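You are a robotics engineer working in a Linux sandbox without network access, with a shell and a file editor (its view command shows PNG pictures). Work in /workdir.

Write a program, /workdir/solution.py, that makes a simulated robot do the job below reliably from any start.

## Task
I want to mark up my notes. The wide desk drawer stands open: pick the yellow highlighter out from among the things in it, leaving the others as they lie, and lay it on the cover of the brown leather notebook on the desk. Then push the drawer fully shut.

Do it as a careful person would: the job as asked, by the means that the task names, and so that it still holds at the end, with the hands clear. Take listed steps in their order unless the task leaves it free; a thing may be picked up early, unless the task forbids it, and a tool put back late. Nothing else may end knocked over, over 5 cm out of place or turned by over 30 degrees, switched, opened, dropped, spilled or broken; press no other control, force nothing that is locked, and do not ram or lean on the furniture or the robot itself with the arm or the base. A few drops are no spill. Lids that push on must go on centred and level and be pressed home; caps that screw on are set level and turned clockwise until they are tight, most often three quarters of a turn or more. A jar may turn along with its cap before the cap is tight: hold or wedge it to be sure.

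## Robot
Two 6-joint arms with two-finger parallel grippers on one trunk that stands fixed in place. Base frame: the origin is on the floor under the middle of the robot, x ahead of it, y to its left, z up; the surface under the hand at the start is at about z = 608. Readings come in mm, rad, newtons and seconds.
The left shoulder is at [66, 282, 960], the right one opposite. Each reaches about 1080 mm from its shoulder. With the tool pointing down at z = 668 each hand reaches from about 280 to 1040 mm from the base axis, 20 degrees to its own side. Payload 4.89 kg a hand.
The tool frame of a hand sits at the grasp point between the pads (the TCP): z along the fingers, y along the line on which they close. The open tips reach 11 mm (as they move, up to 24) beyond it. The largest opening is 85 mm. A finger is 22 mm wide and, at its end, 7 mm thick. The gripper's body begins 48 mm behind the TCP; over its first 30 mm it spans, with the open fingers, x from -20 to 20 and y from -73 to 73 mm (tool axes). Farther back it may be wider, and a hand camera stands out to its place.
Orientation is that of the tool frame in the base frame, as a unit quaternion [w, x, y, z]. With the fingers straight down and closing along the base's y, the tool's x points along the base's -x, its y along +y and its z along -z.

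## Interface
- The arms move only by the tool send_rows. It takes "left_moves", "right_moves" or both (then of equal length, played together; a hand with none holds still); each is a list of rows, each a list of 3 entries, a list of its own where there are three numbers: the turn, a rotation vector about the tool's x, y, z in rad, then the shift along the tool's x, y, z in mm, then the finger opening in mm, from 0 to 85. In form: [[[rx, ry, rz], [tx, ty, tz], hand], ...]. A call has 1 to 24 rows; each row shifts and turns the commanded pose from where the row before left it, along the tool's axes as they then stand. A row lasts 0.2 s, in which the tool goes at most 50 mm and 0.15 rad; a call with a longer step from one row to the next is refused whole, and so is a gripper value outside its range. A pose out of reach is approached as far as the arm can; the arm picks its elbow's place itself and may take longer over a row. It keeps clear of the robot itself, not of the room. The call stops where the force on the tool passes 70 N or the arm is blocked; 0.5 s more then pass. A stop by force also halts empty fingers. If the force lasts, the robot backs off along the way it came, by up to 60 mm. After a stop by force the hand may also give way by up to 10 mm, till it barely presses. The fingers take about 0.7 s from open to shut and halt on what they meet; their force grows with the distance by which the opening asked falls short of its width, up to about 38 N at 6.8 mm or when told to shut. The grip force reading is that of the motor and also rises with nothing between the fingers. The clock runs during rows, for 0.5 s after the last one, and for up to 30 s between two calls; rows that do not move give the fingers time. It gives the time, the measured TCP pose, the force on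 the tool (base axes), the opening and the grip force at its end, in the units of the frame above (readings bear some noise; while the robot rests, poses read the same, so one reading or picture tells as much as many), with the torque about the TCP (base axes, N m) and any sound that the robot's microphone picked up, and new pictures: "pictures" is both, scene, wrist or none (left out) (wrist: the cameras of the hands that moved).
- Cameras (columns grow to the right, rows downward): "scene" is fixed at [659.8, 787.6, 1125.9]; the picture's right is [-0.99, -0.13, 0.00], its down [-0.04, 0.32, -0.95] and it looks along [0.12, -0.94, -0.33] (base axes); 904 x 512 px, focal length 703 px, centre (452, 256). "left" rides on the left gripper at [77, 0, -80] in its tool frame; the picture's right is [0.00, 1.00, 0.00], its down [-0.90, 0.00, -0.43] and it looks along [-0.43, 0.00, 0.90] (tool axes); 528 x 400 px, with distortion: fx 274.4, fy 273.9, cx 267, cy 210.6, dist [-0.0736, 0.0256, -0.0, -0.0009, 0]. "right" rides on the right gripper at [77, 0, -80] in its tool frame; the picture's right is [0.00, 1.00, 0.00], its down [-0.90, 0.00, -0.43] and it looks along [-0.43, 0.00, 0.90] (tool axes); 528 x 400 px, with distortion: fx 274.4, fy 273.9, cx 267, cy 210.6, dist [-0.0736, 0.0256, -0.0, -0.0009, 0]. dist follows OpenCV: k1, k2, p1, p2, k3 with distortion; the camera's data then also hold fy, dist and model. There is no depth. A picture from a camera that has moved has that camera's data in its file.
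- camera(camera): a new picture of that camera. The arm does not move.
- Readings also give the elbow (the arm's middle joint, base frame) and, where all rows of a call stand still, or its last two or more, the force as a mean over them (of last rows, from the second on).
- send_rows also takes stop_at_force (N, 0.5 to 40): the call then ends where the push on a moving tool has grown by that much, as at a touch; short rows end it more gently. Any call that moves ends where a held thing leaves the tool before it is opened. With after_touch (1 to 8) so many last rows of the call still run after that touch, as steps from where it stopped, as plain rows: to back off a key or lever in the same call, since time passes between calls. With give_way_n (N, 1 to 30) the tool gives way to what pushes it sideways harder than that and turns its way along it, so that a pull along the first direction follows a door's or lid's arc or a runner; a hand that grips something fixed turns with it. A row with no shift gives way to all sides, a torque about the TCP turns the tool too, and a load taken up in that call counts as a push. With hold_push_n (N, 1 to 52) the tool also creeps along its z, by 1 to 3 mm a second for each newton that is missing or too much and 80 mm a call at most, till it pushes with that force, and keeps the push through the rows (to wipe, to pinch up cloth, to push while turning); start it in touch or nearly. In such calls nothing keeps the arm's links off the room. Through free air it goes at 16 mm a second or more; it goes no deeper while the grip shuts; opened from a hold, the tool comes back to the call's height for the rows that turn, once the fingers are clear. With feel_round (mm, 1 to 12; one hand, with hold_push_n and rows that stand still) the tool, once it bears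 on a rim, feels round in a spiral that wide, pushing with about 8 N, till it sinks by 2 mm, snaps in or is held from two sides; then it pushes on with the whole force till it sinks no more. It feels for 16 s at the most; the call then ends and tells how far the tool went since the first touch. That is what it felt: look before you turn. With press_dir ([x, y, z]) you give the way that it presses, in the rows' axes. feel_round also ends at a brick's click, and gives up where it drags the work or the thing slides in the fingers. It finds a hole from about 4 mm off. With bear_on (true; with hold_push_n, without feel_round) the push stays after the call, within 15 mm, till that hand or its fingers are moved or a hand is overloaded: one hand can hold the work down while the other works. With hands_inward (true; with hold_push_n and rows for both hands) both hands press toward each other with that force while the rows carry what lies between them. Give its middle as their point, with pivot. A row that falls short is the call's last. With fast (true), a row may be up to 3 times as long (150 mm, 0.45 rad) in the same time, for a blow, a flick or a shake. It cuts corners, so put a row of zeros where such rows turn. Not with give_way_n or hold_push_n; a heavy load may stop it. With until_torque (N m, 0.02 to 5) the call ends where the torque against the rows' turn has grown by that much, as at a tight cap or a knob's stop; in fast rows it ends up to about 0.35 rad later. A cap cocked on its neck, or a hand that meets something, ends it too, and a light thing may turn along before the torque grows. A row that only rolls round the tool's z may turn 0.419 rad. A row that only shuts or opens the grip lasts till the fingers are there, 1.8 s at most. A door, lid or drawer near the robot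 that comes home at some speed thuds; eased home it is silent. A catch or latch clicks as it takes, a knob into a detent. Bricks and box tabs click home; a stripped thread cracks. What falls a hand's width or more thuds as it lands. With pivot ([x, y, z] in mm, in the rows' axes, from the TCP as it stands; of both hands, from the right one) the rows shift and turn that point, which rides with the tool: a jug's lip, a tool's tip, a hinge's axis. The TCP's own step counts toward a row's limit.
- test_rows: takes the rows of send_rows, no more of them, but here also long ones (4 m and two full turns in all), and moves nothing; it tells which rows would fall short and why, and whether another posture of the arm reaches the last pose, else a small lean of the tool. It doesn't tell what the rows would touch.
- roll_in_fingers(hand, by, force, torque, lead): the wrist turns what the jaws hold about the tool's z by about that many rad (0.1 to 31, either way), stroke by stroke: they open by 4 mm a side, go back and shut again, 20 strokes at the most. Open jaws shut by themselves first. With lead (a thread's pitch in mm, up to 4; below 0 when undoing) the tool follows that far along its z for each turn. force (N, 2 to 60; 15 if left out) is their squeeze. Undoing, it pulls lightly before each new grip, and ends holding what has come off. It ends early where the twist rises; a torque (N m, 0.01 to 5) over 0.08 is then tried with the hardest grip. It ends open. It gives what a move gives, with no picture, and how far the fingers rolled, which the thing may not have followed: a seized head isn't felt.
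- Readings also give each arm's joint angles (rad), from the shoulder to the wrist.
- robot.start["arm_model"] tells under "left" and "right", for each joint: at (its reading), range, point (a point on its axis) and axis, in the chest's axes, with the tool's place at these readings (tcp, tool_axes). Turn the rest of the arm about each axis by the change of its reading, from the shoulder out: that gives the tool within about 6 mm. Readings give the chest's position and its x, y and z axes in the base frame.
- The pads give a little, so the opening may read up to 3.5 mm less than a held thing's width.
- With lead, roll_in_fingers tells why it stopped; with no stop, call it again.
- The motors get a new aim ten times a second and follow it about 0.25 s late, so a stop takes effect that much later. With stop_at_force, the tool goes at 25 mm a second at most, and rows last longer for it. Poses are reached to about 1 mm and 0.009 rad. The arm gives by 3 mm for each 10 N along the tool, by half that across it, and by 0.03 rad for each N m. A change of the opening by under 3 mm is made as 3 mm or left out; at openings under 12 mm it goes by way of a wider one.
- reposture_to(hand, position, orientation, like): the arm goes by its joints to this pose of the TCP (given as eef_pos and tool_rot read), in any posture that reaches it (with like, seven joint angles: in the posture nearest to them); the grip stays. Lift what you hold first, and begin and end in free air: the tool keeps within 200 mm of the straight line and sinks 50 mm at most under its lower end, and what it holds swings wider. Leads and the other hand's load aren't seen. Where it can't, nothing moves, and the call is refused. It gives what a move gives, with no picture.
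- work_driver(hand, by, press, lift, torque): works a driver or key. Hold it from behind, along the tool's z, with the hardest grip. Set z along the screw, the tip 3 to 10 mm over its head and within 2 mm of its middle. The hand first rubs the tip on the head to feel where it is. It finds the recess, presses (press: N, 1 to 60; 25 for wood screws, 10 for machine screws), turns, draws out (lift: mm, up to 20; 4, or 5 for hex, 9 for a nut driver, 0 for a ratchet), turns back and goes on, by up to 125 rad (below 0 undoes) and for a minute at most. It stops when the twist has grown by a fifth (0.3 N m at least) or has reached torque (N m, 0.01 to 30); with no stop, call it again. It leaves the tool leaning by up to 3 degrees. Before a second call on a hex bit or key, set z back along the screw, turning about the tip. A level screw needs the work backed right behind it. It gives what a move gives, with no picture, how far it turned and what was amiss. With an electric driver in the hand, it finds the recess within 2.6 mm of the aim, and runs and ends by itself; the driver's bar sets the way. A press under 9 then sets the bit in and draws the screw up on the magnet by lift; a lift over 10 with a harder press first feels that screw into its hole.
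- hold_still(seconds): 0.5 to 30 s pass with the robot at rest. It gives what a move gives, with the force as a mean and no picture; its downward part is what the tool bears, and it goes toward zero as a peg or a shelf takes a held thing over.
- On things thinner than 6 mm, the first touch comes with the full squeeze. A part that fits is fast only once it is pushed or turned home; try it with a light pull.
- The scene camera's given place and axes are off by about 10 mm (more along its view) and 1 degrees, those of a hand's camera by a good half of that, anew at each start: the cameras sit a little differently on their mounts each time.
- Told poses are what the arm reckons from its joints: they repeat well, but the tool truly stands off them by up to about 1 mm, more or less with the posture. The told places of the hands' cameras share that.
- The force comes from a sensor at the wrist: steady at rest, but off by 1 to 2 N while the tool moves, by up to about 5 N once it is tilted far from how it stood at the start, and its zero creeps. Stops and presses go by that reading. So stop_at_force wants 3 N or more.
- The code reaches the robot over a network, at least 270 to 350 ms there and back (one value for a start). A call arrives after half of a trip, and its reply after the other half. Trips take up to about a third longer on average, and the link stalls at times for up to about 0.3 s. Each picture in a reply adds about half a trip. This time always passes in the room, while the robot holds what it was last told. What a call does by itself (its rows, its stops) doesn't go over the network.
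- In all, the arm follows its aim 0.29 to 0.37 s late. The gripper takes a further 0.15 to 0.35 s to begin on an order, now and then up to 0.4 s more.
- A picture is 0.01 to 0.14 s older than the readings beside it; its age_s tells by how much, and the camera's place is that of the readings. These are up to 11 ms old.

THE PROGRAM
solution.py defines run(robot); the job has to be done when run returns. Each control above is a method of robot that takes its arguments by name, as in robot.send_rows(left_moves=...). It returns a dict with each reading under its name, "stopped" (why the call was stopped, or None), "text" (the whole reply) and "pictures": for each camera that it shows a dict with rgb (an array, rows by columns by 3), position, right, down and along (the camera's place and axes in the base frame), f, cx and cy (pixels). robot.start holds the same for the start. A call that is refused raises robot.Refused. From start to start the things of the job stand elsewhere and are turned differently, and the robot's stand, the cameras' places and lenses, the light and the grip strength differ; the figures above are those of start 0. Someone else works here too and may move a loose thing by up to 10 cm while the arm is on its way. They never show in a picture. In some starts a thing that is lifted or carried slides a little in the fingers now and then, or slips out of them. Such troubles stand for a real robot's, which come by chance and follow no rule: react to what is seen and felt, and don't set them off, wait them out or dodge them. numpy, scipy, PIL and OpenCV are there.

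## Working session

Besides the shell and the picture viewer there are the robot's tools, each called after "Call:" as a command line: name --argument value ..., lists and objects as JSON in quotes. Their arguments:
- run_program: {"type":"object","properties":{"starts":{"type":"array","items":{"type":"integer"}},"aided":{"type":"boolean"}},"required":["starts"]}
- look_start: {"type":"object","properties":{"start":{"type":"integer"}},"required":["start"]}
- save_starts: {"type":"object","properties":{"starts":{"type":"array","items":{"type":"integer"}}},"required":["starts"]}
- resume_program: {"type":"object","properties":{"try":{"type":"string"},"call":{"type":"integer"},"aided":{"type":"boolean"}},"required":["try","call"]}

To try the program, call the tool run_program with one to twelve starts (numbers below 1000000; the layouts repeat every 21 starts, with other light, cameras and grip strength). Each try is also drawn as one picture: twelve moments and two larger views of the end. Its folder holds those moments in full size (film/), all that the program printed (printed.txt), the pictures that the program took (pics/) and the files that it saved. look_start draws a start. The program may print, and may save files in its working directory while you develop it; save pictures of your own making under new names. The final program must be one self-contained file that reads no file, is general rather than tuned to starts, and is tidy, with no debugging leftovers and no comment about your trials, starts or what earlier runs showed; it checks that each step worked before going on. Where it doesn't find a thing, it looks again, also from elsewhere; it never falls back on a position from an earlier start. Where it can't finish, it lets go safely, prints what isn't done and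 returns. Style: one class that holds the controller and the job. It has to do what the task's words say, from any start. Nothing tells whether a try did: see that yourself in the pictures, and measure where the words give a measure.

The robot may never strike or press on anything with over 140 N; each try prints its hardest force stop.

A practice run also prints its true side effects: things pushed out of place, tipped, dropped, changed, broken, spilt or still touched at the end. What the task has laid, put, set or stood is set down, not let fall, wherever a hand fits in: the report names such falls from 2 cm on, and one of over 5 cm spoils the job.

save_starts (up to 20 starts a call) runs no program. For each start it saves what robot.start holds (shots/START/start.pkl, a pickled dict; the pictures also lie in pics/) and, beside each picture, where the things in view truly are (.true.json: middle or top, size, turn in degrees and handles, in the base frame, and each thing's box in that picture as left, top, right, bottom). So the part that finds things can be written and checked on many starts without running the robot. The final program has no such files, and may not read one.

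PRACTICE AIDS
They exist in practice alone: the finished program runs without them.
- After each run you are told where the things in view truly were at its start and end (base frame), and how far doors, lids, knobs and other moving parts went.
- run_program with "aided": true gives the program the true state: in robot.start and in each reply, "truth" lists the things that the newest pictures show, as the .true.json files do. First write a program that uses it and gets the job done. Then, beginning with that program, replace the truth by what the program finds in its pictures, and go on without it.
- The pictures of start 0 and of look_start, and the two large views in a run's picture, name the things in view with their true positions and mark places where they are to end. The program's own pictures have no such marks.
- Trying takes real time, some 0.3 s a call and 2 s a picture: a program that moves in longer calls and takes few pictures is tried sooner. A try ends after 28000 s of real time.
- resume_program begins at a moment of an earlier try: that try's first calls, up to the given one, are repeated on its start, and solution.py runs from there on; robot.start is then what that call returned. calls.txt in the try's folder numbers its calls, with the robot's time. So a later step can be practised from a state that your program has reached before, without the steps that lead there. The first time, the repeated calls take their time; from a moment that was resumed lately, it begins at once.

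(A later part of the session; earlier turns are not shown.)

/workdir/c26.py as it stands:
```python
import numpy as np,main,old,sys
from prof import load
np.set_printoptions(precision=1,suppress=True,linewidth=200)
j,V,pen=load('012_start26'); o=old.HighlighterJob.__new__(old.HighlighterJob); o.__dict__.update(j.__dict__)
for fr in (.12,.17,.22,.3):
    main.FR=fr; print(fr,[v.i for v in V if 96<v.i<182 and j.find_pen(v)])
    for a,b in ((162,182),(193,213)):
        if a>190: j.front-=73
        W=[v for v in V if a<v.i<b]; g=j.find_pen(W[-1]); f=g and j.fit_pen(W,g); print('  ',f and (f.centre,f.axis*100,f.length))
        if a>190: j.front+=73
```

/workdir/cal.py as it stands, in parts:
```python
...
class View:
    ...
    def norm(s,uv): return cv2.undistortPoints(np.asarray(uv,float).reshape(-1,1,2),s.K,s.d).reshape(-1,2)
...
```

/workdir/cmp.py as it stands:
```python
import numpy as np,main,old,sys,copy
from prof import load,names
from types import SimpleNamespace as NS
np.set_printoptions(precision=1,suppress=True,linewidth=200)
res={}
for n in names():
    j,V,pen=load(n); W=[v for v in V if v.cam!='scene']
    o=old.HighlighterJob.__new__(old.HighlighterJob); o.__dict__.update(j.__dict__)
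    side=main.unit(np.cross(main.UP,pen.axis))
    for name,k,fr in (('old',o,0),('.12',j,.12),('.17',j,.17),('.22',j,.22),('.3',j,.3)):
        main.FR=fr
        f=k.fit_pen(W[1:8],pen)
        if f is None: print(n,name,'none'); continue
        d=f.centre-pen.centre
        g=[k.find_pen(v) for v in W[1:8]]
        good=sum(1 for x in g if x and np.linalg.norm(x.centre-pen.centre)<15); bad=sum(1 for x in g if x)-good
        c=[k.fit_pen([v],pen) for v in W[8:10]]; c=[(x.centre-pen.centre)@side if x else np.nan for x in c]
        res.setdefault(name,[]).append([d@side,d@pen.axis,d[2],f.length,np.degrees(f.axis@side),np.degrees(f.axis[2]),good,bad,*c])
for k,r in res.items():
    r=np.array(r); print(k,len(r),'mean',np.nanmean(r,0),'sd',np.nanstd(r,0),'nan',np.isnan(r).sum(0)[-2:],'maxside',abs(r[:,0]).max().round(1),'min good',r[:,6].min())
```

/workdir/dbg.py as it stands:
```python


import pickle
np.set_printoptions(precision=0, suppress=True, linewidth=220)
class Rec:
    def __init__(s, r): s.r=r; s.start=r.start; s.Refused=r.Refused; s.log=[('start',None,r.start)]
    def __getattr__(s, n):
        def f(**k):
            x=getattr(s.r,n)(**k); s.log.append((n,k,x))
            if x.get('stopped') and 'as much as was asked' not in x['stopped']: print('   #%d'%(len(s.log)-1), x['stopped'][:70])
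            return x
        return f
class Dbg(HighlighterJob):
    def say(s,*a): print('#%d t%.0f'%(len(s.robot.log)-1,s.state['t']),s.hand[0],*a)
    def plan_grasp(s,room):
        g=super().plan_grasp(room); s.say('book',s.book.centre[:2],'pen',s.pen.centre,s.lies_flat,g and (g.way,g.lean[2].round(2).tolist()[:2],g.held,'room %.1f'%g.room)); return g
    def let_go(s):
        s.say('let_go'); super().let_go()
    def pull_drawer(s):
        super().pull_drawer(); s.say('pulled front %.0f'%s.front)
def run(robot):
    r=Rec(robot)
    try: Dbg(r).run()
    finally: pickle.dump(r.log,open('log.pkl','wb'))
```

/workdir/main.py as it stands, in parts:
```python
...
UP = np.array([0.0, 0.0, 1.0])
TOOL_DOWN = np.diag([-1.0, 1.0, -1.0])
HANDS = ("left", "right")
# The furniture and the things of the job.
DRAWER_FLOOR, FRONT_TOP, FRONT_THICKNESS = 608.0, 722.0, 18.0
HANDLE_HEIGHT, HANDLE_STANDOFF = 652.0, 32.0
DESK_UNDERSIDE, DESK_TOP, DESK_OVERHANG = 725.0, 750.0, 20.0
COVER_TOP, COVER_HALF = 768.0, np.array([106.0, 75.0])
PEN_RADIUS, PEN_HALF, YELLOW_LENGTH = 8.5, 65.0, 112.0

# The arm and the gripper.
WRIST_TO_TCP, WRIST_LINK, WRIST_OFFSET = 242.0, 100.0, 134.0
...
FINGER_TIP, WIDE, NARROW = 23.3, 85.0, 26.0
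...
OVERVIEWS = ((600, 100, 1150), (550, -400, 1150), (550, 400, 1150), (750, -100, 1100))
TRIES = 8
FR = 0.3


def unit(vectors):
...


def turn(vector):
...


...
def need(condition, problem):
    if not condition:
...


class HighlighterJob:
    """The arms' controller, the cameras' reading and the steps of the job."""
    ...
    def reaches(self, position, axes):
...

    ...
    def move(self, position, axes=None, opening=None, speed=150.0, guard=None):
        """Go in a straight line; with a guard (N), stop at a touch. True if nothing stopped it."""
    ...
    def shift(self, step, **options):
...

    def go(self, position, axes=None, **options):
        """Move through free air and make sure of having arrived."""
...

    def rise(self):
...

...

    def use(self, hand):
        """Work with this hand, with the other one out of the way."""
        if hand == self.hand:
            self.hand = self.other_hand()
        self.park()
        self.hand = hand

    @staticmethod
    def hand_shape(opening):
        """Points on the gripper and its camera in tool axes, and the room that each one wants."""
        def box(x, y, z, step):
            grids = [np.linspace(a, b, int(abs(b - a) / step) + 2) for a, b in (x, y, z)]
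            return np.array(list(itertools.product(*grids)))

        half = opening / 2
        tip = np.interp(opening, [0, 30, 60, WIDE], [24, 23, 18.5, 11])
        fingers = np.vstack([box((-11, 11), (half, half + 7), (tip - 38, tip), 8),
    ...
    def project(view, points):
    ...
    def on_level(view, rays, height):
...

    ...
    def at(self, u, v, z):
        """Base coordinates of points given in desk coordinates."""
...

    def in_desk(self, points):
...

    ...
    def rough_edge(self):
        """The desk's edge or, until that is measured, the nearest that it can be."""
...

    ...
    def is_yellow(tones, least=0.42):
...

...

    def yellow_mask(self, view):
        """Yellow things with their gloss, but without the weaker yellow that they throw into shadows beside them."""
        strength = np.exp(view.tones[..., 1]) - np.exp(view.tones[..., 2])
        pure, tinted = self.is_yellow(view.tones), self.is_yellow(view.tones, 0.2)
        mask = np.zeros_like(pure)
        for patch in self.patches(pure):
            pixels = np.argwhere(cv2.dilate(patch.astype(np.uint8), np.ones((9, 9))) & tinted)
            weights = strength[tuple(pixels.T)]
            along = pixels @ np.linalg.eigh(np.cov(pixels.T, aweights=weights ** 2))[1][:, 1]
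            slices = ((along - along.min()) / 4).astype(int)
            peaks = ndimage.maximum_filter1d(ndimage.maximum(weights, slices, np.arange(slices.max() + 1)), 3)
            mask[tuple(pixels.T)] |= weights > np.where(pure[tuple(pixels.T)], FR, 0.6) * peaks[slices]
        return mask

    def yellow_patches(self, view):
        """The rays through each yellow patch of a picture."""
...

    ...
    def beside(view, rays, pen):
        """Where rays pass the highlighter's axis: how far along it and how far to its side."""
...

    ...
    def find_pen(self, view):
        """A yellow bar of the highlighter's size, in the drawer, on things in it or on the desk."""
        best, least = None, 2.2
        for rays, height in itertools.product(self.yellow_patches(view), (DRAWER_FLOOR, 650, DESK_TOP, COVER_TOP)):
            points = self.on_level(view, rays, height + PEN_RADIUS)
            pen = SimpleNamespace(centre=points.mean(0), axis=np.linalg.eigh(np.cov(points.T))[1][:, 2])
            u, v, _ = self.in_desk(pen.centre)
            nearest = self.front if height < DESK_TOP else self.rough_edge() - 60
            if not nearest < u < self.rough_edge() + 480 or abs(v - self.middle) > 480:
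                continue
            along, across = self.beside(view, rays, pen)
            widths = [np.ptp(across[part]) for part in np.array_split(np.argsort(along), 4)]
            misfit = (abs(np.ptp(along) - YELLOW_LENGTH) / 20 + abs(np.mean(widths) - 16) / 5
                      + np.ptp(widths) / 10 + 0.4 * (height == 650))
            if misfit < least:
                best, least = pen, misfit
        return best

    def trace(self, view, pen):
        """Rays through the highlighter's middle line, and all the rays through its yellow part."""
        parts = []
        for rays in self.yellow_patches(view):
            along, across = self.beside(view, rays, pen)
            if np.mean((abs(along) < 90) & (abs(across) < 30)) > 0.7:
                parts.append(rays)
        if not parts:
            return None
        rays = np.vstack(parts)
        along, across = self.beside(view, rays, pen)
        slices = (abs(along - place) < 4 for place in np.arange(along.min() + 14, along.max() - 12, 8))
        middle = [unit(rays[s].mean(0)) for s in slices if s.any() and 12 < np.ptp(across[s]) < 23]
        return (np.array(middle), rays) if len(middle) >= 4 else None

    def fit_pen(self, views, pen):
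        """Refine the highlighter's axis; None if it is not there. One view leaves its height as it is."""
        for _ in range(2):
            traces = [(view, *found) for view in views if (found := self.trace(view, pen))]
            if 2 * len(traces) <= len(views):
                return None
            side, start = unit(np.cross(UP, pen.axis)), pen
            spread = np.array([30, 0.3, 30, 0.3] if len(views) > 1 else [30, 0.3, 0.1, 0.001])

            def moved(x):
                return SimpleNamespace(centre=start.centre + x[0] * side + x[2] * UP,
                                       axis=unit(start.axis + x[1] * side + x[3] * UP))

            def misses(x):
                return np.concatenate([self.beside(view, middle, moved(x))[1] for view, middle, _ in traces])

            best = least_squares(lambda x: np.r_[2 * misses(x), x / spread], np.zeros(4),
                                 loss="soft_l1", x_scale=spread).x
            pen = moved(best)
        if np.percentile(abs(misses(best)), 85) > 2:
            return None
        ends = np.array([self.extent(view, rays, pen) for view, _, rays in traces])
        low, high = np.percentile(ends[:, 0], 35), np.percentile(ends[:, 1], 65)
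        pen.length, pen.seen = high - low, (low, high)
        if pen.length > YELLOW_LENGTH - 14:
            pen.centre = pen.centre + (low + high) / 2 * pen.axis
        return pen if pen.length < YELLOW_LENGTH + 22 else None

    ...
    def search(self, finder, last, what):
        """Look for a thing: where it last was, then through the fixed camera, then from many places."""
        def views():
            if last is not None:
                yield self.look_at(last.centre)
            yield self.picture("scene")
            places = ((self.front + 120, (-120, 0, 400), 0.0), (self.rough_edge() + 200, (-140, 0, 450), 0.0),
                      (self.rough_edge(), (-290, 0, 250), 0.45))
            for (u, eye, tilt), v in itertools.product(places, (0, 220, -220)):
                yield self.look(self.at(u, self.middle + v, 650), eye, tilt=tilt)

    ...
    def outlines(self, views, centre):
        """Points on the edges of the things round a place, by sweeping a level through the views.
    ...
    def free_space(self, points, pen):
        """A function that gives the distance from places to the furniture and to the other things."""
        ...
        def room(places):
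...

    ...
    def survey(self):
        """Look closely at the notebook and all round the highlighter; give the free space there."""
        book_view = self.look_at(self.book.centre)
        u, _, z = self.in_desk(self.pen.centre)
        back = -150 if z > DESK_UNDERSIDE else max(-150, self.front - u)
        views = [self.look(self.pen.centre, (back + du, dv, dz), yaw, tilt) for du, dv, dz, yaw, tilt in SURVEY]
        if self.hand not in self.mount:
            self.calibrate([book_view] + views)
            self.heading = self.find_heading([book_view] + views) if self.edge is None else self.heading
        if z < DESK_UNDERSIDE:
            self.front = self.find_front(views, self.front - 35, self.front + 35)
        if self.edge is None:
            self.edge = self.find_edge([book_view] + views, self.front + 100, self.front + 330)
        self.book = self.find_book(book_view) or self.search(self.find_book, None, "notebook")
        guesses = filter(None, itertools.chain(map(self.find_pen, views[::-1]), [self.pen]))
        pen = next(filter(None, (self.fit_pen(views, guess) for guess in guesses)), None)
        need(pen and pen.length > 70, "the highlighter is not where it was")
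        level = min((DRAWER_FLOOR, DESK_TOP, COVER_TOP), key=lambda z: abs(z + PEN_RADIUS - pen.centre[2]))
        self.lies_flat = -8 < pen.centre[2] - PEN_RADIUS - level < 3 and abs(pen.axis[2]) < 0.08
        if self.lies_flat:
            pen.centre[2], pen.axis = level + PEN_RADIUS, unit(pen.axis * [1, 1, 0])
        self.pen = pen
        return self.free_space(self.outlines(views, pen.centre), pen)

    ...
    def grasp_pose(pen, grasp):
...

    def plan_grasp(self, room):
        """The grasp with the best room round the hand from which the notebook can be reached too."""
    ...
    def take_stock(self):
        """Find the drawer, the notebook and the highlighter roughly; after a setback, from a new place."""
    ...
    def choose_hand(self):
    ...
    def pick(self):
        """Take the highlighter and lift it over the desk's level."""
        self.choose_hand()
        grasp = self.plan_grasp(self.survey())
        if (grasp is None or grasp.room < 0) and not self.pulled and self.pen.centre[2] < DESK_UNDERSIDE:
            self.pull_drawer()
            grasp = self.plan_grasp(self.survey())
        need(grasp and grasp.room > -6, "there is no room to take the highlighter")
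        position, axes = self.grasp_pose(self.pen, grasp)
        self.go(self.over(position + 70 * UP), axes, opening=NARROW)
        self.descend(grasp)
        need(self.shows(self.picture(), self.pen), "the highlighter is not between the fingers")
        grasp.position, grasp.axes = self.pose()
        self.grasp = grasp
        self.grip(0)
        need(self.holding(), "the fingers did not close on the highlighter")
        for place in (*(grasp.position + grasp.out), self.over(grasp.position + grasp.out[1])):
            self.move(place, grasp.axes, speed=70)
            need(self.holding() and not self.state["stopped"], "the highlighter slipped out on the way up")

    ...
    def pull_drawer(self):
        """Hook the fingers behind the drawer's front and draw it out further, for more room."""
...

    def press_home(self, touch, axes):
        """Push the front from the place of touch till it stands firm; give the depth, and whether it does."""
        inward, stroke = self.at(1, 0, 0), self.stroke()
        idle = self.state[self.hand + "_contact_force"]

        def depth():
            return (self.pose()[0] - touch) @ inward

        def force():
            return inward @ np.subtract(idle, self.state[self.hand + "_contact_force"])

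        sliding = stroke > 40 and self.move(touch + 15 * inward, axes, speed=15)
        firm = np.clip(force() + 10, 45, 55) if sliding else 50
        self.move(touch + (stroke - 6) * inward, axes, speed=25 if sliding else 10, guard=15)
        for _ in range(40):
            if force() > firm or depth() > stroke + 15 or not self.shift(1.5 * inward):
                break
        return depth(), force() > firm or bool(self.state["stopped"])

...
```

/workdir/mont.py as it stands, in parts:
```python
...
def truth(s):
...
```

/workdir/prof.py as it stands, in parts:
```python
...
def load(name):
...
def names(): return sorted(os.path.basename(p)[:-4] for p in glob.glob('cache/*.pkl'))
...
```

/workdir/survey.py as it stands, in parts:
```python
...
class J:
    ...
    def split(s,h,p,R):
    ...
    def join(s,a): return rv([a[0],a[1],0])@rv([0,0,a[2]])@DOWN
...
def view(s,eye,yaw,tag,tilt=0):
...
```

```bash
cd /workdir && python3 - <<'EOF'
s=open('main.py').read()
s=s.replace("TRIES = 8\nFR = 0.3\n","TRIES = 8\n")
s=s.replace("PEN_RADIUS, PEN_HALF, YELLOW_LENGTH = 8.5, 65.0, 112.0\n","PEN_RADIUS, PEN_HALF, YELLOW_LENGTH = 8.5, 65.0, 112.0\nSHADOW_SHARES = (0.2, 0.3, 0.42)\n")
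old=s[s.index("    def yellow_mask(self, view):"):s.index("    @staticmethod\n    def beside(")]
new='''    def yellow_patches(self, view, shadow_share=SHADOW_SHARES[0]):
        """The rays through each yellow thing, with its gloss, but without the shadow that it tints yellow.

        What has less than the given share of the strongest colour across the patch counts as shadow.
        """
        strength = np.exp(view.tones[..., 1]) - np.exp(view.tones[..., 2])
        pure, tinted = self.is_yellow(view.tones), self.is_yellow(view.tones, 0.2)
        least, mask = np.where(pure, shadow_share, 0.6), np.zeros_like(pure)
        for patch in self.patches(pure):
            pixels = np.nonzero(cv2.dilate(patch.astype(np.uint8), np.ones((9, 9))) & tinted)
            along = np.linalg.eigh(np.cov(pixels, aweights=strength[pixels] ** 2))[1][:, 1] @ pixels
            slices = ((along - along.min()) / 4).astype(int)
            peaks = ndimage.maximum(strength[pixels], slices, np.arange(slices.max() + 1))
            mask[pixels] |= strength[pixels] > least[pixels] * ndimage.maximum_filter1d(peaks, 3)[slices]
        return [self.rays(view, np.argwhere(patch)[:, ::-1]) for patch in self.patches(mask)]

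'''
s=s.replace(old,new)
s=s.replace('''        best, least = None, 2.2
        for rays, height in itertools.product(self.yellow_patches(view), (DRAWER_FLOOR, 650, DESK_TOP, COVER_TOP)):
''','''        best, least = None, 2.2
        patches = [rays for share in SHADOW_SHARES for rays in self.yellow_patches(view, share)]
        for rays, height in itertools.product(patches, (DRAWER_FLOOR, THINGS_TOP, DESK_TOP, COVER_TOP)):
''').replace("0.4 * (height == 650)","0.4 * (height == THINGS_TOP)").replace("self.at(u, self.middle + v, 650)","self.at(u, self.middle + v, THINGS_TOP)")
s=s.replace("DRAWER_FLOOR, FRONT_TOP, FRONT_THICKNESS = 608.0, 722.0, 18.0","DRAWER_FLOOR, THINGS_TOP, FRONT_TOP, FRONT_THICKNESS = 608.0, 650.0, 722.0, 18.0")
old=s[s.index("    def trace(self, view, pen):"):s.index("    def fit_pen(")]
new='''    def trace(self, view, pen):
        """Rays through the highlighter's middle line, and all the rays through its yellow part."""
        def close(rays):
            along, across = self.beside(view, rays, pen)
            return np.mean((abs(along) < 90) & (abs(across) < 30)) > 0.7

        for share in SHADOW_SHARES:
            parts = list(filter(close, self.yellow_patches(view, share)))
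            if not parts:
                return None
            rays = np.vstack(parts)
            along, across = self.beside(view, rays, pen)
            slices = [abs(along - place) < 4 for place in np.arange(along.min() + 14, along.max() - 12, 8)]
            widths = np.array([np.ptp(across[s]) if s.any() else 0 for s in slices])
            if (widths > 21).sum() < 2:
                break
        middle = [unit(rays[s].mean(0)) for s, width in zip(slices, widths) if 12 < width < 23]
        return (np.array(middle), rays) if len(middle) >= 4 else None

'''
s=s.replace(old,new)
s=s.replace("-8 < pen.centre[2] - PEN_RADIUS - level < 3 and abs(pen.axis[2]) < 0.08","-8 < pen.centre[2] - PEN_RADIUS - level < 4.5 and abs(pen.axis[2]) < 0.12")
open('main.py','w').write(s)
EOF
sed -i "s/,('.12',j,.12),('.17',j,.17),('.22',j,.22),('.3',j,.3)/,('new',j,0)/" cmp.py; sed -i "s/(.12,.17,.22,.3)/(0,)/" c26.py; python3 cmp.py 2>&1 | tail; python3 c26.py
cat > cmp2.py <<'EOF'
import numpy as np,main,old,sys,pickle
from prof import load,names
# all views: old vs new find_pen disagreements
tot=[0,0,0,0]
for n in names():
    j,V,pen=load(n); o=old.HighlighterJob.__new__(old.HighlighterJob); o.__dict__.update(j.__dict__); out=[]
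    for v in V[8:]:
        if v.position[2]<880: continue
        a,b=o.find_pen(v),j.find_pen(v); tot[2*bool(a)+bool(b)]+=1
        if a and not b: out.append('lost%d'%v.i)
        elif b and not a: out.append('new%d:%s'%(v.i,b.centre.round().astype(int).tolist()))
        elif a and np.linalg.norm(a.centre-b.centre)>10: out.append('diff%d:%.0f>%.0f'%(v.i,a.centre[2],b.centre[2]))
    if out and '26' not in n: print(n,' '.join(out))
print(tot)
EOF
python3 cmp2.py 2>&1 | tail -30
```

```text
old 27 mean [  0.4   4.2  -1.9 109.7  -0.3   0.8   7.    0.    0.7   0. ] sd [0.9 0.8 1.2 1.1 0.4 0.8 0.2 0.2 1.3 0.8] nan [3 3] maxside 2.5 min good 6.0
new 27 mean [ -0.3   4.1  -1.2 109.8  -0.1   0.6   7.    0.   -0.3  -0.5] sd [0.9 0.8 1.1 1.1 0.2 0.3 0.  0.  0.9 0.8] nan [3 3] maxside 2.0 min good 7.0
0 [97, 101, 104, 108, 120, 123, 126, 129, 133, 136, 139, 151, 154, 157, 163, 166, 169, 172, 175, 178, 181]
   (array([691.5, -21.8, 619.4]), array([-99.9,   2.7,  -3.1]), np.float64(110.06325421333132))
   (array([618.4, -21.8, 618.5]), array([-99.9,   2.6,  -3.5]), np.float64(110.84598334696581))
006_start0 new35:[968, 116, 758] new43:[1024, 143, 758]
006_start1 new42:[813, -921, 616]
006_start2 new33:[859, -38, 758] diff35:616>758 new43:[1175, -319, 658]
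006_start3 new56:[693, 617, 776]
008_start10 new46:[854, 46, 758] new48:[827, 77, 758]
008_start5 new43:[902, -10, 758] new45:[1092, 14, 758] new55:[1178, 50, 616]
008_start7 new110:[925, -4, 758] new112:[1107, 176, 758]
008_start9 lost45 diff48:658>616 lost85 diff88:658>616 lost125 diff128:658>616 lost165 lost205 diff208:658>616 lost245 diff248:658>616 lost285 diff288:658>616
009_start11 new45:[754, 510, 776] new55:[1009, 623, 616] new81:[905, 503, 616]
009_start24 diff42:758>616 lost74
009_start30 new81:[1027, 221, 758]
009_start6 new38:[758, -13, 616] new42:[758, -14, 616] new45:[757, -13, 616] lost48 new51:[759, -13, 616] new54:[756, -13, 616] new57:[757, -13, 616] new60:[759, -13, 616] new63:[757, -13, 616] new66:[755, -14, 616] new82:[923, -78, 776] new92:[1171, -115, 616]
010_start23 new46:[799, -67, 616] lost49 lost52 lost55 lost58 new61:[799, -68, 616] lost64 new67:[798, -67, 616] new70:[799, -68, 616] new73:[798, -68, 616] lost77 new93:[936, -210, 758]
010_start25 diff46:776>758 new89:[995, -31, 776] new91:[1046, -40, 776]
010_start28 new125:[919, 108, 776] new127:[995, 173, 776]
010_start29 new133:[879, 125, 758] new135:[1043, 76, 776]
010_start31 new91:[946, 72, 776] new93:[995, 63, 776] new103:[1086, 105, 658]
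012_start27 new116:[917, -102, 758]
012_start32 new51:[754, 509, 776] new53:[803, 511, 776] new106:[805, 512, 776] new153:[1002, 510, 616]
[83, 87, 15, 348]
```

```bash
cd /workdir && cat > sh.py <<'EOF'
import numpy as np,main,old,sys,cv2
from prof import load
ims=[]
for a in sys.argv[1:]:
    n,ii=a.split(':'); j,V,pen=load(n)
    for i in map(int,ii.split(',')):
        v=[v for v in V if v.i==i][0]; im=v.rgb.copy(); m=np.zeros(im.shape[:2],np.uint8)
        for r in j.yellow_patches(v):
            p=np.round(j.project(v,v.position+100*r)).astype(int); m[p[:,1].clip(0,399),p[:,0].clip(0,527)]=1
        c,_=cv2.findContours(m,cv2.RETR_LIST,cv2.CHAIN_APPROX_NONE); cv2.drawContours(im,c,-1,(255,0,255),1)
        f=j.find_pen(v)
        if f: cv2.circle(im,tuple(j.project(v,f.centre).astype(int).tolist()),5,(0,255,0),2)
        cv2.putText(im,f'{n[4:]} {i} {f and f.centre[2]}',(5,20),0,.6,(0,255,0),2); ims.append(im)
while len(ims)%3: ims.append(ims[0]*0)
cv2.imwrite('m0.png',np.vstack([np.hstack(ims[i:i+3]) for i in range(0,len(ims),3)])[...,::-1])
EOF
python3 sh.py 010_start23:49,58,64 008_start9:45,48 009_start11:55,81 009_start24:74 009_start6:48
```

```text
(no output)
```

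View /workdir/m0.png

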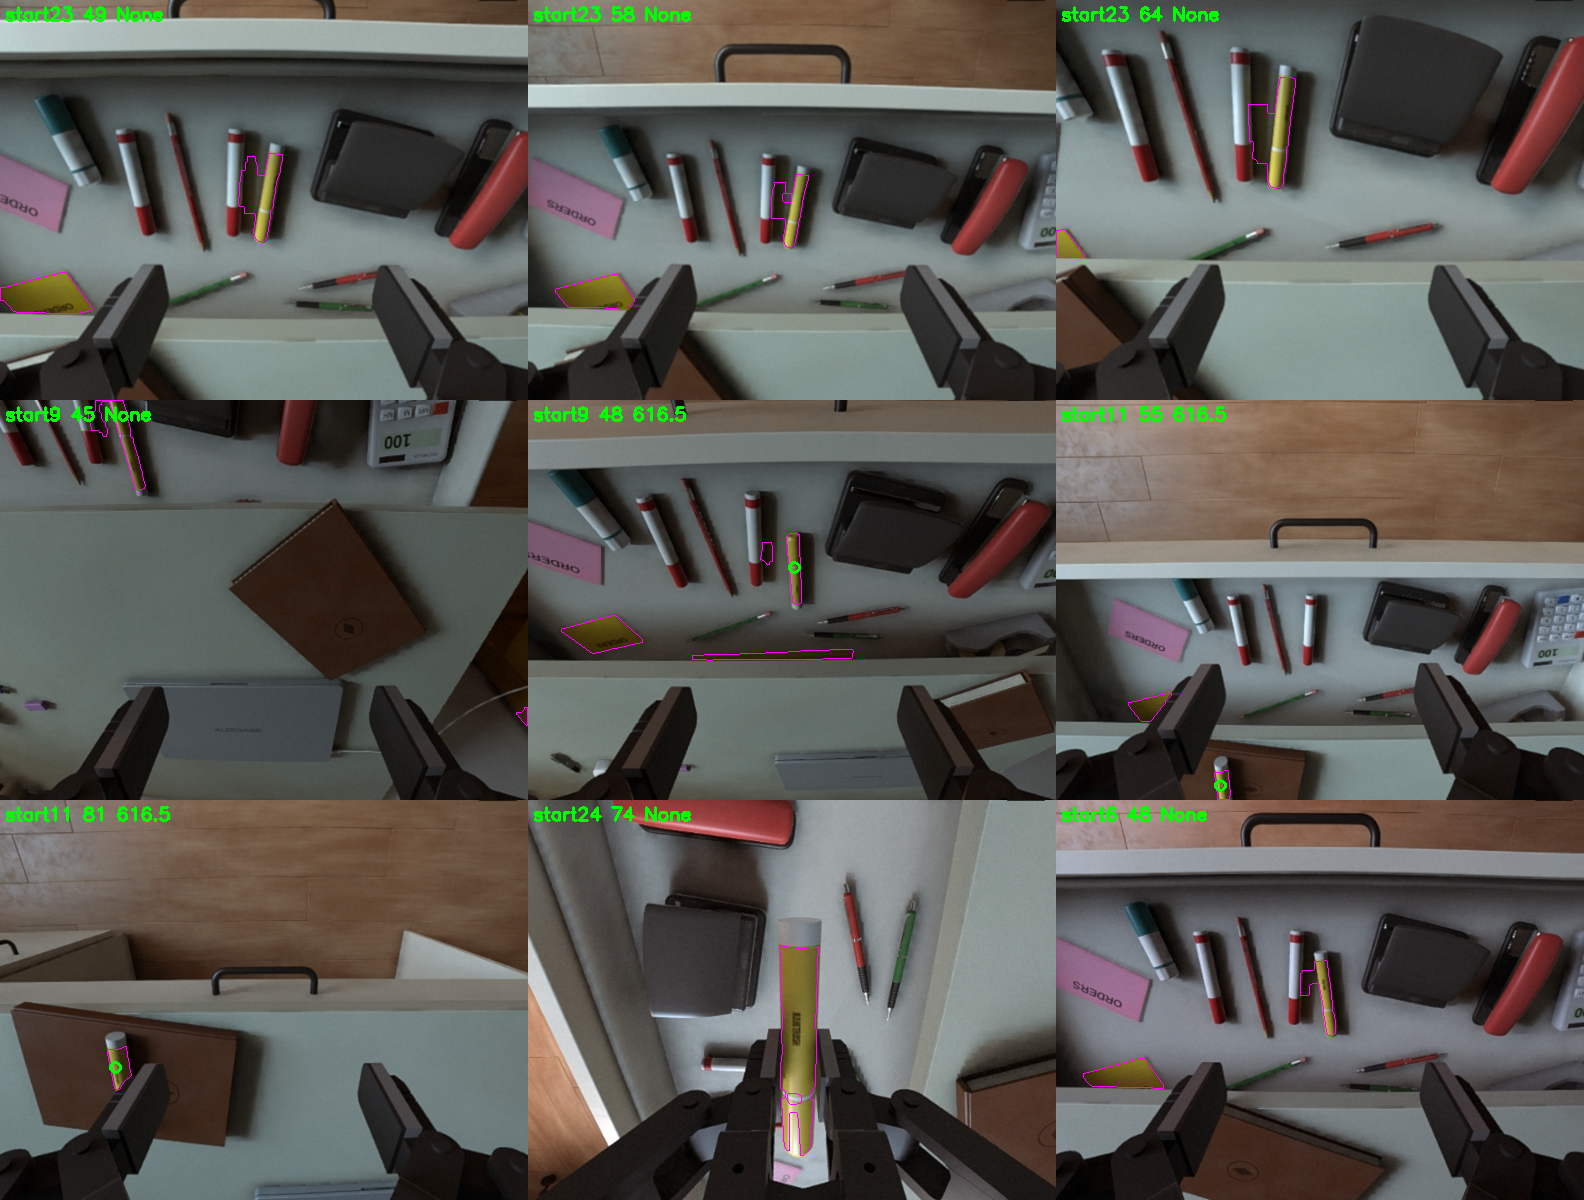

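```bash
cd /workdir && python3 - <<'EOF'
s=open('main.py').read()
s=s.replace('''        for patch in self.patches(pure):
            pixels =''','''        strongest_near = ndimage.maximum_filter(strength * pure, 81)
        for patch in self.patches(pure):
            if np.percentile(strength[patch], 90) < 0.35 * np.median(strongest_near[patch]):
                continue
            pixels =''')
s=s.replace('''            if not nearest < u < self.rough_edge() + 480 or abs(v - self.middle) > 480:
                continue
''','''            behind_desk = self.in_desk(self.on_level(view, rays, DESK_TOP))[:, 0].mean() > (self.edge or np.inf) + 20
            if (not nearest < u < self.rough_edge() + 480 or abs(v - self.middle) > 480
                    or height < DESK_TOP and behind_desk):
                continue
''')
open('main.py','w').write(s)
EOF
python3 cmp.py 2>&1 | tail -3; python3 c26.py; python3 cmp2.py 2>&1 | tail -30
```

```text
old 27 mean [  0.4   4.2  -1.9 109.7  -0.3   0.8   7.    0.    0.7   0. ] sd [0.9 0.8 1.2 1.1 0.4 0.8 0.2 0.2 1.3 0.8] nan [3 3] maxside 2.5 min good 6.0
new 27 mean [ -0.3   4.1  -1.2 109.8  -0.1   0.6   7.    0.   -0.3  -0.5] sd [0.9 0.8 1.1 1.1 0.2 0.3 0.  0.  0.9 0.8] nan [3 3] maxside 2.0 min good 7.0
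0 [97, 101, 104, 108, 120, 123, 126, 129, 133, 136, 139, 151, 154, 157, 163, 166, 169, 172, 175, 178, 181]
   (array([691.5, -21.8, 619.4]), array([-99.9,   2.7,  -3.1]), np.float64(110.06325421333132))
   (array([618.4, -21.8, 618.5]), array([-99.9,   2.6,  -3.5]), np.float64(110.84598334696581))
006_start0 new35:[968, 116, 758] new43:[1024, 143, 758]
006_start2 new33:[859, -38, 758] diff35:616>758 new43:[1006, -245, 758]
006_start3 new56:[693, 617, 776]
008_start10 new46:[854, 46, 758] new48:[827, 77, 758]
008_start5 new43:[902, -10, 758] new45:[1092, 14, 758]
008_start7 new110:[925, -4, 758] new112:[1107, 176, 758]
008_start9 diff48:658>616 diff88:658>616 diff128:658>616 diff208:658>616 diff248:658>616 diff288:658>616
009_start11 new45:[754, 510, 776] new55:[780, 521, 758]
009_start24 diff42:758>616 lost74
009_start30 new81:[1027, 221, 758]
009_start6 new38:[758, -13, 616] new42:[758, -14, 616] new45:[757, -13, 616] diff48:658>616 new51:[759, -13, 616] new54:[756, -13, 616] new57:[757, -13, 616] new60:[759, -13, 616] new63:[757, -13, 616] new66:[755, -14, 616] new82:[923, -78, 776]
010_start23 new46:[799, -67, 616] new61:[799, -68, 616] new67:[798, -67, 616] new70:[799, -68, 616] new73:[798, -68, 616] new93:[936, -210, 758]
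010_start25 diff46:776>758 new89:[995, -31, 776] new91:[1046, -40, 776]
010_start28 new125:[919, 108, 776] new127:[995, 173, 776]
010_start29 new133:[879, 125, 758] new135:[1043, 76, 776]
010_start31 new91:[946, 72, 776] new93:[995, 63, 776] new103:[921, 55, 758]
012_start27 new116:[917, -102, 758]
012_start32 new51:[754, 509, 776] new53:[803, 511, 776] new106:[805, 512, 776]
[88, 82, 1, 362]
```

```bash
cd /workdir && cat > sim.py <<'EOF'
import numpy as np,main,sys,time,copy,pickle
from prof import load
from types import SimpleNamespace as NS
np.set_printoptions(precision=0,suppress=True,linewidth=200)
name=sys.argv[1]; rng=np.random.default_rng(1)
j,V,pen=load(name); W=[v for v in V if v.cam!='scene'][1:8]
pen=j.fit_pen(W,pen); pen.centre[2]=616.5; pen.axis=main.unit(pen.axis*[1,1,0])
pts=j.outlines(W,pen.centre); j.blocked=[]; j.can_follow=lambda *a:True; j.opening={h:26 for h in main.HANDS}
al=(pts-pen.centre)@pen.axis; asd=np.linalg.norm(np.cross(pts-pen.centre,pen.axis),axis=1)
pts=pts[~((abs(al)<72)&(asd<16))]
room0=j.free_space(pts,pen); line=np.linspace(-61,53,20)[:,None]*pen.axis
front0=j.front; n=0
while n<int(sys.argv[2]):
    a=rng.uniform(0,2*np.pi); d=rng.uniform(40,100)*np.array([np.cos(a),np.sin(a),0])
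    gaps=[room0(pen.centre+t*d+line).min()-8.5 for t in np.linspace(0,1,20)]
    if min(gaps)<0 or gaps[-1]<3: continue
    n+=1; out=[]
    for pull in (0,70):
        j.front=front0-pull; sh=j.at(-pull,0,0)
        j.pen=NS(centre=pen.centre+d+sh,axis=pen.axis); g=j.plan_grasp(j.free_space(pts+sh,j.pen))
        out.append(g and 'room %.1f cost %.0f off %.0f'%(g.room,g.cost,g.held[0]))
        if g and g.room>=0: break
    print(j.in_desk(d)[:2],'gap %.0f'%gaps[-1],out,flush=True)
EOF
(python3 sim.py 012_start27 22 > s1.txt 2>&1 &); python3 sim.py 012_start43 22 > s2.txt 2>&1; sleep 20; paste s1.txt s2.txt | cut -c1-200
```

```text
[-40. -13.] gap 5 ['room 5.0 cost 68 off 5']	[-38. -22.] gap 5 [None, 'room -3.9 cost 368 off -29']
[-35. -22.] gap 3 ['room 2.3 cost 82 off 17']	[-40.  -5.] gap 8 [None, 'room -4.0 cost 358 off -35']
[-38. -22.] gap 4 ['room 2.2 cost 83 off 17']	[-43. -12.] gap 5 [None, 'room -4.2 cost 357 off -30']
[-40.  -9.] gap 4 ['room 3.8 cost 69 off 5']	[-43.   3.] gap 5 ['room -6.0 cost 1201 off -29', 'room -3.5 cost 349 off -29']
[-39.   8.] gap 5 ['room 2.4 cost 115 off 23']	[-40. -12.] gap 8 [None, 'room -4.0 cost 358 off -35']
[-40.  -7.] gap 4 ['room 3.8 cost 73 off 17']	[-45.   5.] gap 3 ['room -6.0 cost 1263 off -29', 'room -4.3 cost 363 off -23']
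[-40. -12.] gap 4 ['room 5.6 cost 68 off 5']	[-44.   8.] gap 4 ['room -6.0 cost 1263 off -29', 'room -4.3 cost 366 off -23']
[-40. -21.] gap 5 ['room 3.1 cost 78 off 17']	[-42. -20.] gap 6 [None, 'room -4.3 cost 367 off -30']
[-41.  16.] gap 3 ['room -1.5 cost 177 off 23', 'room -1.4 cost 149 off 33']	[-41.   9.] gap 7 ['room -6.0 cost 1154 off -29', 'room -2.4 cost 306 off -35']
[-40. -19.] gap 4 ['room 4.8 cost 75 off 29']	[-41. -10.] gap 8 [None, 'room -4.9 cost 391 off -29']
[-38. -18.] gap 6 ['room 3.3 cost 69 off 17']	[-41.   2.] gap 7 [None, 'room -4.9 cost 391 off -29']
[-40.  -4.] gap 4 ['room 2.9 cost 79 off 17']	[-39. -17.] gap 9 [None, 'room -4.0 cost 359 off -35']
[-39.  12.] gap 5 ['room -1.1 cost 145 off 29', 'room -1.2 cost 138 off 28']	[-39. -13.] gap 9 [None, 'room -4.4 cost 371 off -29']
[-39. -10.] gap 5 ['room 4.0 cost 68 off 5']	[-39.  10.] gap 7 [None, 'room -4.4 cost 374 off -29']
[-39. -20.] gap 5 ['room 2.9 cost 75 off 11']	[-33. -22.] gap 4 [None, 'room -4.3 cost 379 off -35']
[-41.  11.] gap 4 ['room 0.7 cost 111 off 29']	[-43. -25.] gap 3 [None, 'room -4.3 cost 379 off -30']
[-38. -15.] gap 7 ['room 3.2 cost 69 off 17']	[-44. -24.] gap 4 [None, 'room -4.2 cost 369 off -30']
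[-40. -12.] gap 4 ['room 5.6 cost 68 off 5']	[-41. -17.] gap 8 [None, 'room -4.9 cost 395 off -29']
[-40.   2.] gap 4 ['room 0.5 cost 93 off 17']	[-45.  -6.] gap 3 [None, 'room -4.3 cost 363 off -23']
[-40.  -4.] gap 4 ['room 3.4 cost 76 off 17']	[-39. -15.] gap 10 [None, 'room -4.4 cost 373 off -29']
	[-39. -10.] gap 9 [None, 'room -4.0 cost 358 off -35']
	[-41. -11.] gap 7 [None, 'room -4.9 cost 392 off -29']
```

```bash
cd /workdir && rm cache/012_start43.pkl && python3 - <<'EOF'
s=open('sim.py').read()
s=s.replace("room0=j.free_space(pts,pen);","e,b=j.edge,j.book; j.edge=5000; j.book=NS(centre=b.centre+2000,axes=b.axes); room0=j.free_space(pts,pen); j.edge,j.book=e,b; print(name,j.front,j.edge,j.in_desk(pen.centre));")
open('sim.py','w').write(s)
EOF
(python3 sim.py 009_start6 24 > s1.txt 2>&1 &); python3 sim.py 010_start22 24 > s2.txt 2>&1; sleep 30; paste s1.txt s2.txt | sed "s/room //g; s/'//g" | cut -c1-200
```

```text
009_start6 608.5999999999984 829.5999999999984 [735.  -0. 616.]	010_start22 659.2688189884599 877.2688189884599 [783.  50. 616.]
[-40. -13.] gap 7 [4.0 cost 51 off 18]	[ 62. -19.] gap 6 [4.0 cost 48 off 11]
[ 81. -20.] gap 4 [3.1 cost 51 off -5]	[ 69. -15.] gap 9 [5.2 cost 52 off -6]
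[70. 18.] gap 11 [4.3 cost 43 off -12]	[ 91. -11.] gap 10 [3.7 cost 52 off -16]
[55. -1.] gap 23 [6.4 cost 41 off 0]	[68.  1.] gap 24 [4.3 cost 43 off -12]
[ 85. -15.] gap 8 [3.4 cost 51 off -11]	[ 55. -14.] gap 10 [4.7 cost 43 off 6]
[ 63. -14.] gap 11 [4.1 cost 46 off 5]	[65.  8.] gap 25 [6.3 cost 43 off -12]
[69.  7.] gap 11 [4.3 cost 43 off -12]	[ 42. -12.] gap 12 [4.5 cost 43 off 12]
[ 56. -10.] gap 15 [4.4 cost 41 off 0]	[ 47. -15.] gap 8 [4.1 cost 45 off 11]
[58.  6.] gap 23 [8.4 cost 41 off -6]	[-40.  -5.] gap 4 [4.4 cost 46 off 12]
[56. -0.] gap 24 [6.4 cost 41 off 0]	[78. -4.] gap 19 [4.4 cost 45 off -11]
[66. 11.] gap 14 [6.3 cost 43 off -12]	[ 75. -12.] gap 10 [4.3 cost 46 off -5]
[50. 11.] gap 18 [10.4 cost 41 off 0]	[84. -7.] gap 14 [5.7 cost 48 off -11]
[48. 14.] gap 15 [10.2 cost 41 off 0]	[38. 16.] gap 12 [6.2 cost 39 off 6]
[ 38. -16.] gap 8 [4.1 cost 52 off 23]	[ 42. -13.] gap 10 [4.3 cost 43 off 12]
[45.  6.] gap 23 [9.1 cost 41 off 0]	[73. 25.] gap 9 [8.4 cost 45 off -11]
[46. 20.] gap 9 [5.0 cost 41 off 0]	[ 42. -10.] gap 13 [3.8 cost 42 off 6]
[ 66. -14.] gap 11 [5.9 cost 46 off 5]	[ 42. -11.] gap 12 [5.8 cost 43 off 12]
[40. 17.] gap 10 [5.3 cost 43 off 6]	[76. 24.] gap 11 [6.4 cost 45 off -11]
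[40. -4.] gap 19 [8.7 cost 41 off 0]	[43. -2.] gap 22 [9.0 cost 38 off -12]
[41. 19.] gap 9 [6.4 cost 43 off 6]	[52. -2.] gap 22 [4.6 cost 39 off -6]
[50. -8.] gap 15 [5.7 cost 41 off 0]	[53. -6.] gap 17 [4.2 cost 40 off -12]
[83. -4.] gap 7 [7.8 cost 48 off -11]	[94.  8.] gap 26 [7.6 cost 54 off -22]
[50.  1.] gap 24 [12.4 cost 41 off 0]	[45.  8.] gap 21 [6.2 cost 38 off -12]
[ 84. -19.] gap 4 [3.2 cost 55 off -5]	[65.  7.] gap 26 [8.3 cost 43 off -12]
```

```bash
cd /workdir && cat > resume.py <<'EOF'


def run(robot):
    r=Rec(robot); first=pickle.load(open('/workdir/runs/RUN/log.pkl','rb'))[0][2]; now=robot.start
    r.start=first; r.log=[('start',None,first)]
    j=Dbg(r); j.choose_hand=lambda:None; j.take_stock(); del j.choose_hand
    j.take_stock=lambda:None; j.state=now
    j.hand=min(HANDS,key=lambda h:now[h+'_eef_pos'][2]); j.opening={h:now[h+'_opening'] if now[h+'_opening']<84 else 85 for h in HANDS}
    j.rise(); j.pen=j.search(j.find_pen,j.pen,'highlighter')
    try: j.run()
    finally: pickle.dump(r.log,open('log.pkl','wb'))
EOF
cat main.py dbg.py resume.py | sed 's/runs\/RUN/runs\/012_start26/' > solution.py
```

```text
(no output)
```

Call:
resume_program --try "012_start26" --call 94 --aided true

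```text
start 26: the program ran to its end; ended at 306 s after 81 calls; force stops 0; side effects: none; picture: runs/013_start26/film.png
truly, at the start (base frame, mm): highlighter middle [784.0, -2.0, 616.0], turned 1.0 degrees; leather notebook middle [938.0, 24.0, 758.0], turned -70.0 degrees; wide desk drawer middle [751.0, -30.0, 636.0], slid to 260.0 (shut 0.0, open 340.0); wide desk drawer key middle [605.0, -464.0, 685.0], turned to -0.0 degrees (shut 0.0, open 90.0); glue stick middle [683.0, -233.0, 620.0], turned -75.0 degrees; hole punch lever middle [700.0, 102.0, 666.0], turned to -0.0 degrees (shut 0.0, open 16.0); index card middle [740.0, -330.0, 609.0], turned -118.0 degrees; marker pen middle [730.0, -167.0, 616.0], turned 93.0 degrees
truly, at the end (base frame, mm): highlighter middle [942.0, 21.0, 777.0], turned 140.0 degrees; leather notebook middle [938.0, 24.0, 758.0], turned -70.0 degrees; wide desk drawer middle [1011.0, -30.0, 636.0], slid to -0.0 (shut 0.0, open 340.0); notebook cover middle [938.0, 22.0, 767.0], turned to -0.0 degrees (shut 0.0, open 170.0); laptop lid middle [1221.0, 137.0, 765.0], turned to -0.0 degrees (shut 0.0, open 110.0); laptop middle [1221.0, 137.0, 756.0], turned -87.0 degrees
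truly, parts that move: wide desk drawer slides from 0 (shut) to 340 (open) mm: 260 at the start, -0 to 260 on the way, -0 at the end; wide desk drawer key turns from 0 (shut) to 90 (open) degrees: -0 at the start, -0 to -0 on the way, -0 at the end; hole punch lever turns from 0 (shut) to 16 (open) degrees: -0 at the start, -0 to -0 on the way, -0 at the end; notebook cover turns from 0 (shut) to 170 (open) degrees: -0 at the start, -0 to -0 on the way, -0 at the end; stapler arm turns from 0 (shut) to 9 (open) degrees: -0 at the start, -0 to -0 on the way, -0 at the end; laptop lid turns from 0 (shut) to 110 (open) degrees: -0 at the start, -0 to -0 on the way, -0 at the end
#28 t186 l book [939.  24.] pen [691. -22. 616.] True (1, [-0.5, 0.0], array([-31.,   0.,   3.]), 'room 0.1')
Done: the highlighter lies on the notebook and the drawer is shut.
```

```bash
cd /workdir && cp main.py main_v4.py && python3 - <<'EOF'
s=open('main.py').read()
s=s.replace('''    @staticmethod
    def over(position):
''','''    def plan_draw(self, room):
        """A pose with the closed fingertips on the highlighter, and a step along it that frees one of its ends."""
        pen, plans = self.pen, []
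        shape, wanted = self.hand_shape(0)
        flanks = np.array([[-24], [-16], [16], [24]]) * unit(np.cross(UP, pen.axis))
        for way, pitch, offset, far in itertools.product((1, -1), (0, -0.25, 0.25), (0, -25, 25), range(-60, 61, 15)):
            lean = turn([0, pitch, 0])
            held = offset * lean[0] + (PEN_RADIUS + FINGER_TIP + 11 * abs(pitch)) * lean[2]
            position, axes = self.grasp_pose(pen, SimpleNamespace(way=way, lean=lean, held=held))
            step, ahead = far * pen.axis, np.sign(far) * pen.axis
            path = position + np.array([0 * UP, step, 190 * UP])
            if far and self.reaches(path, axes).all():
                hand_room = (room(path[:2, None] + shape @ axes.T) - wanted).min()
                end_room = room(pen.centre + PEN_HALF * ahead + np.linspace(step / 3, step, 5)).min()
                side_room = room(pen.centre + step + flanks[:, None] + np.array([[20], [33], [46]]) * ahead).min()
                score = 3 * min(hand_room, 3) + 2 * min(end_room, 6) + min(side_room, 8) - abs(pitch) - abs(offset) / 50
                plans.append((score, position, axes, step))
        need(plans, "the highlighter is out of reach")
        return max(plans, key=lambda plan: plan[0])[1:]

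    @staticmethod
    def over(position):
''')
s=s.replace('''    def press_home(self''','''    def draw_free(self, room):
        """Put the fingertips on a hemmed-in highlighter and draw it lengthwise out of the gap."""
        position, axes, step = self.plan_draw(room)
        self.blocked = []
        self.go(self.over(position + 70 * UP), axes, opening=0)
        need(self.move(position + 6 * UP, axes, speed=25, guard=5), "the hand met something over the highlighter")
        need(not self.move(position - 6 * UP, axes, speed=5, guard=4), "the highlighter was not felt")
        self.shift(-1.5 * UP)
        self.shift(step, speed=15, guard=15)
        self.rise()

    def press_home(self''')
s=s.replace('''        grasp = self.plan_grasp(self.survey())
        if (grasp is None or grasp.room < 0) and not self.pulled and self.pen.centre[2] < DESK_UNDERSIDE:
            self.pull_drawer()
            grasp = self.plan_grasp(self.survey())
''','''        grasp = self.plan_grasp(room := self.survey())
        if (grasp is None or grasp.room < 0) and not self.pulled and self.pen.centre[2] < DESK_UNDERSIDE:
            self.pull_drawer()
            grasp = self.plan_grasp(room := self.survey())
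        if self.blocked and (grasp is None or grasp.room < 1 or len(self.blocked) > 1):
            self.draw_free(room)
            grasp = self.plan_grasp(self.survey())
''')
open('main.py','w').write(s)
EOF
cat > tight.py <<'EOF'


class Tight(Dbg):
    done=False
    def pick(s):
        if not s.done:
            s.done=True; s.choose_hand(); s.survey(); p=s.pen
            ax=turn(s.heading*UP)@TOOL_DOWN; u,v,_=s.in_desk(p.centre); goal=s.middle-23+17+7+8.5+1
            T={t['name']:t for t in s.robot.start['truth']} if False else None
            a=s.at(u,v+23,608+3+24)
            s.go(s.over(a),ax,opening=0); s.move(a,ax,speed=25,guard=5)
            s.move(s.at(u,v-22,635),ax,speed=6,guard=8); s.shift(s.at(0,5,0)); s.rise()
            s.pen=s.search(s.find_pen,s.pen,'pen'); s.say('TIGHT',s.pen.centre)
        super().pick()
    def draw_free(s,room):
        s.say('draw',s.plan_draw(room)[::2]); super().draw_free(room)
def run(robot):
    r=Rec(robot)
    try: Tight(r).run()
    finally: pickle.dump(r.log,open('log.pkl','wb'))
EOF
cat main.py dbg.py tight.py > solution.py; python3 - <<'EOF'
import sys; sys.path.insert(0,'/workdir')
from mont import truth
import numpy as np
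for i in range(12):
    T=truth(i); p=T['highlighter']; print(i,np.round(p['centre']),round(p['yaw']),end=' | ')
EOF
```

```text
0 [830.   0. 617.] 9 | 1 [ 587. -516.  617.] -36 | 2 [780. -50. 617.] 9 | 3 [532. 601. 616.] -47 | 4 [730.   0. 617.] 9 | 5 [784.  -2. 616.] 1 | 6 [730.   0. 617.] 9 | 7 [780.   0. 617.] 9 | 8 [688.  48. 616.] 2 | 9 [883.  -3. 616.] -178 | 10 [730. -50. 617.] 9 | 11 [516. 516. 617.] 54 | 
```

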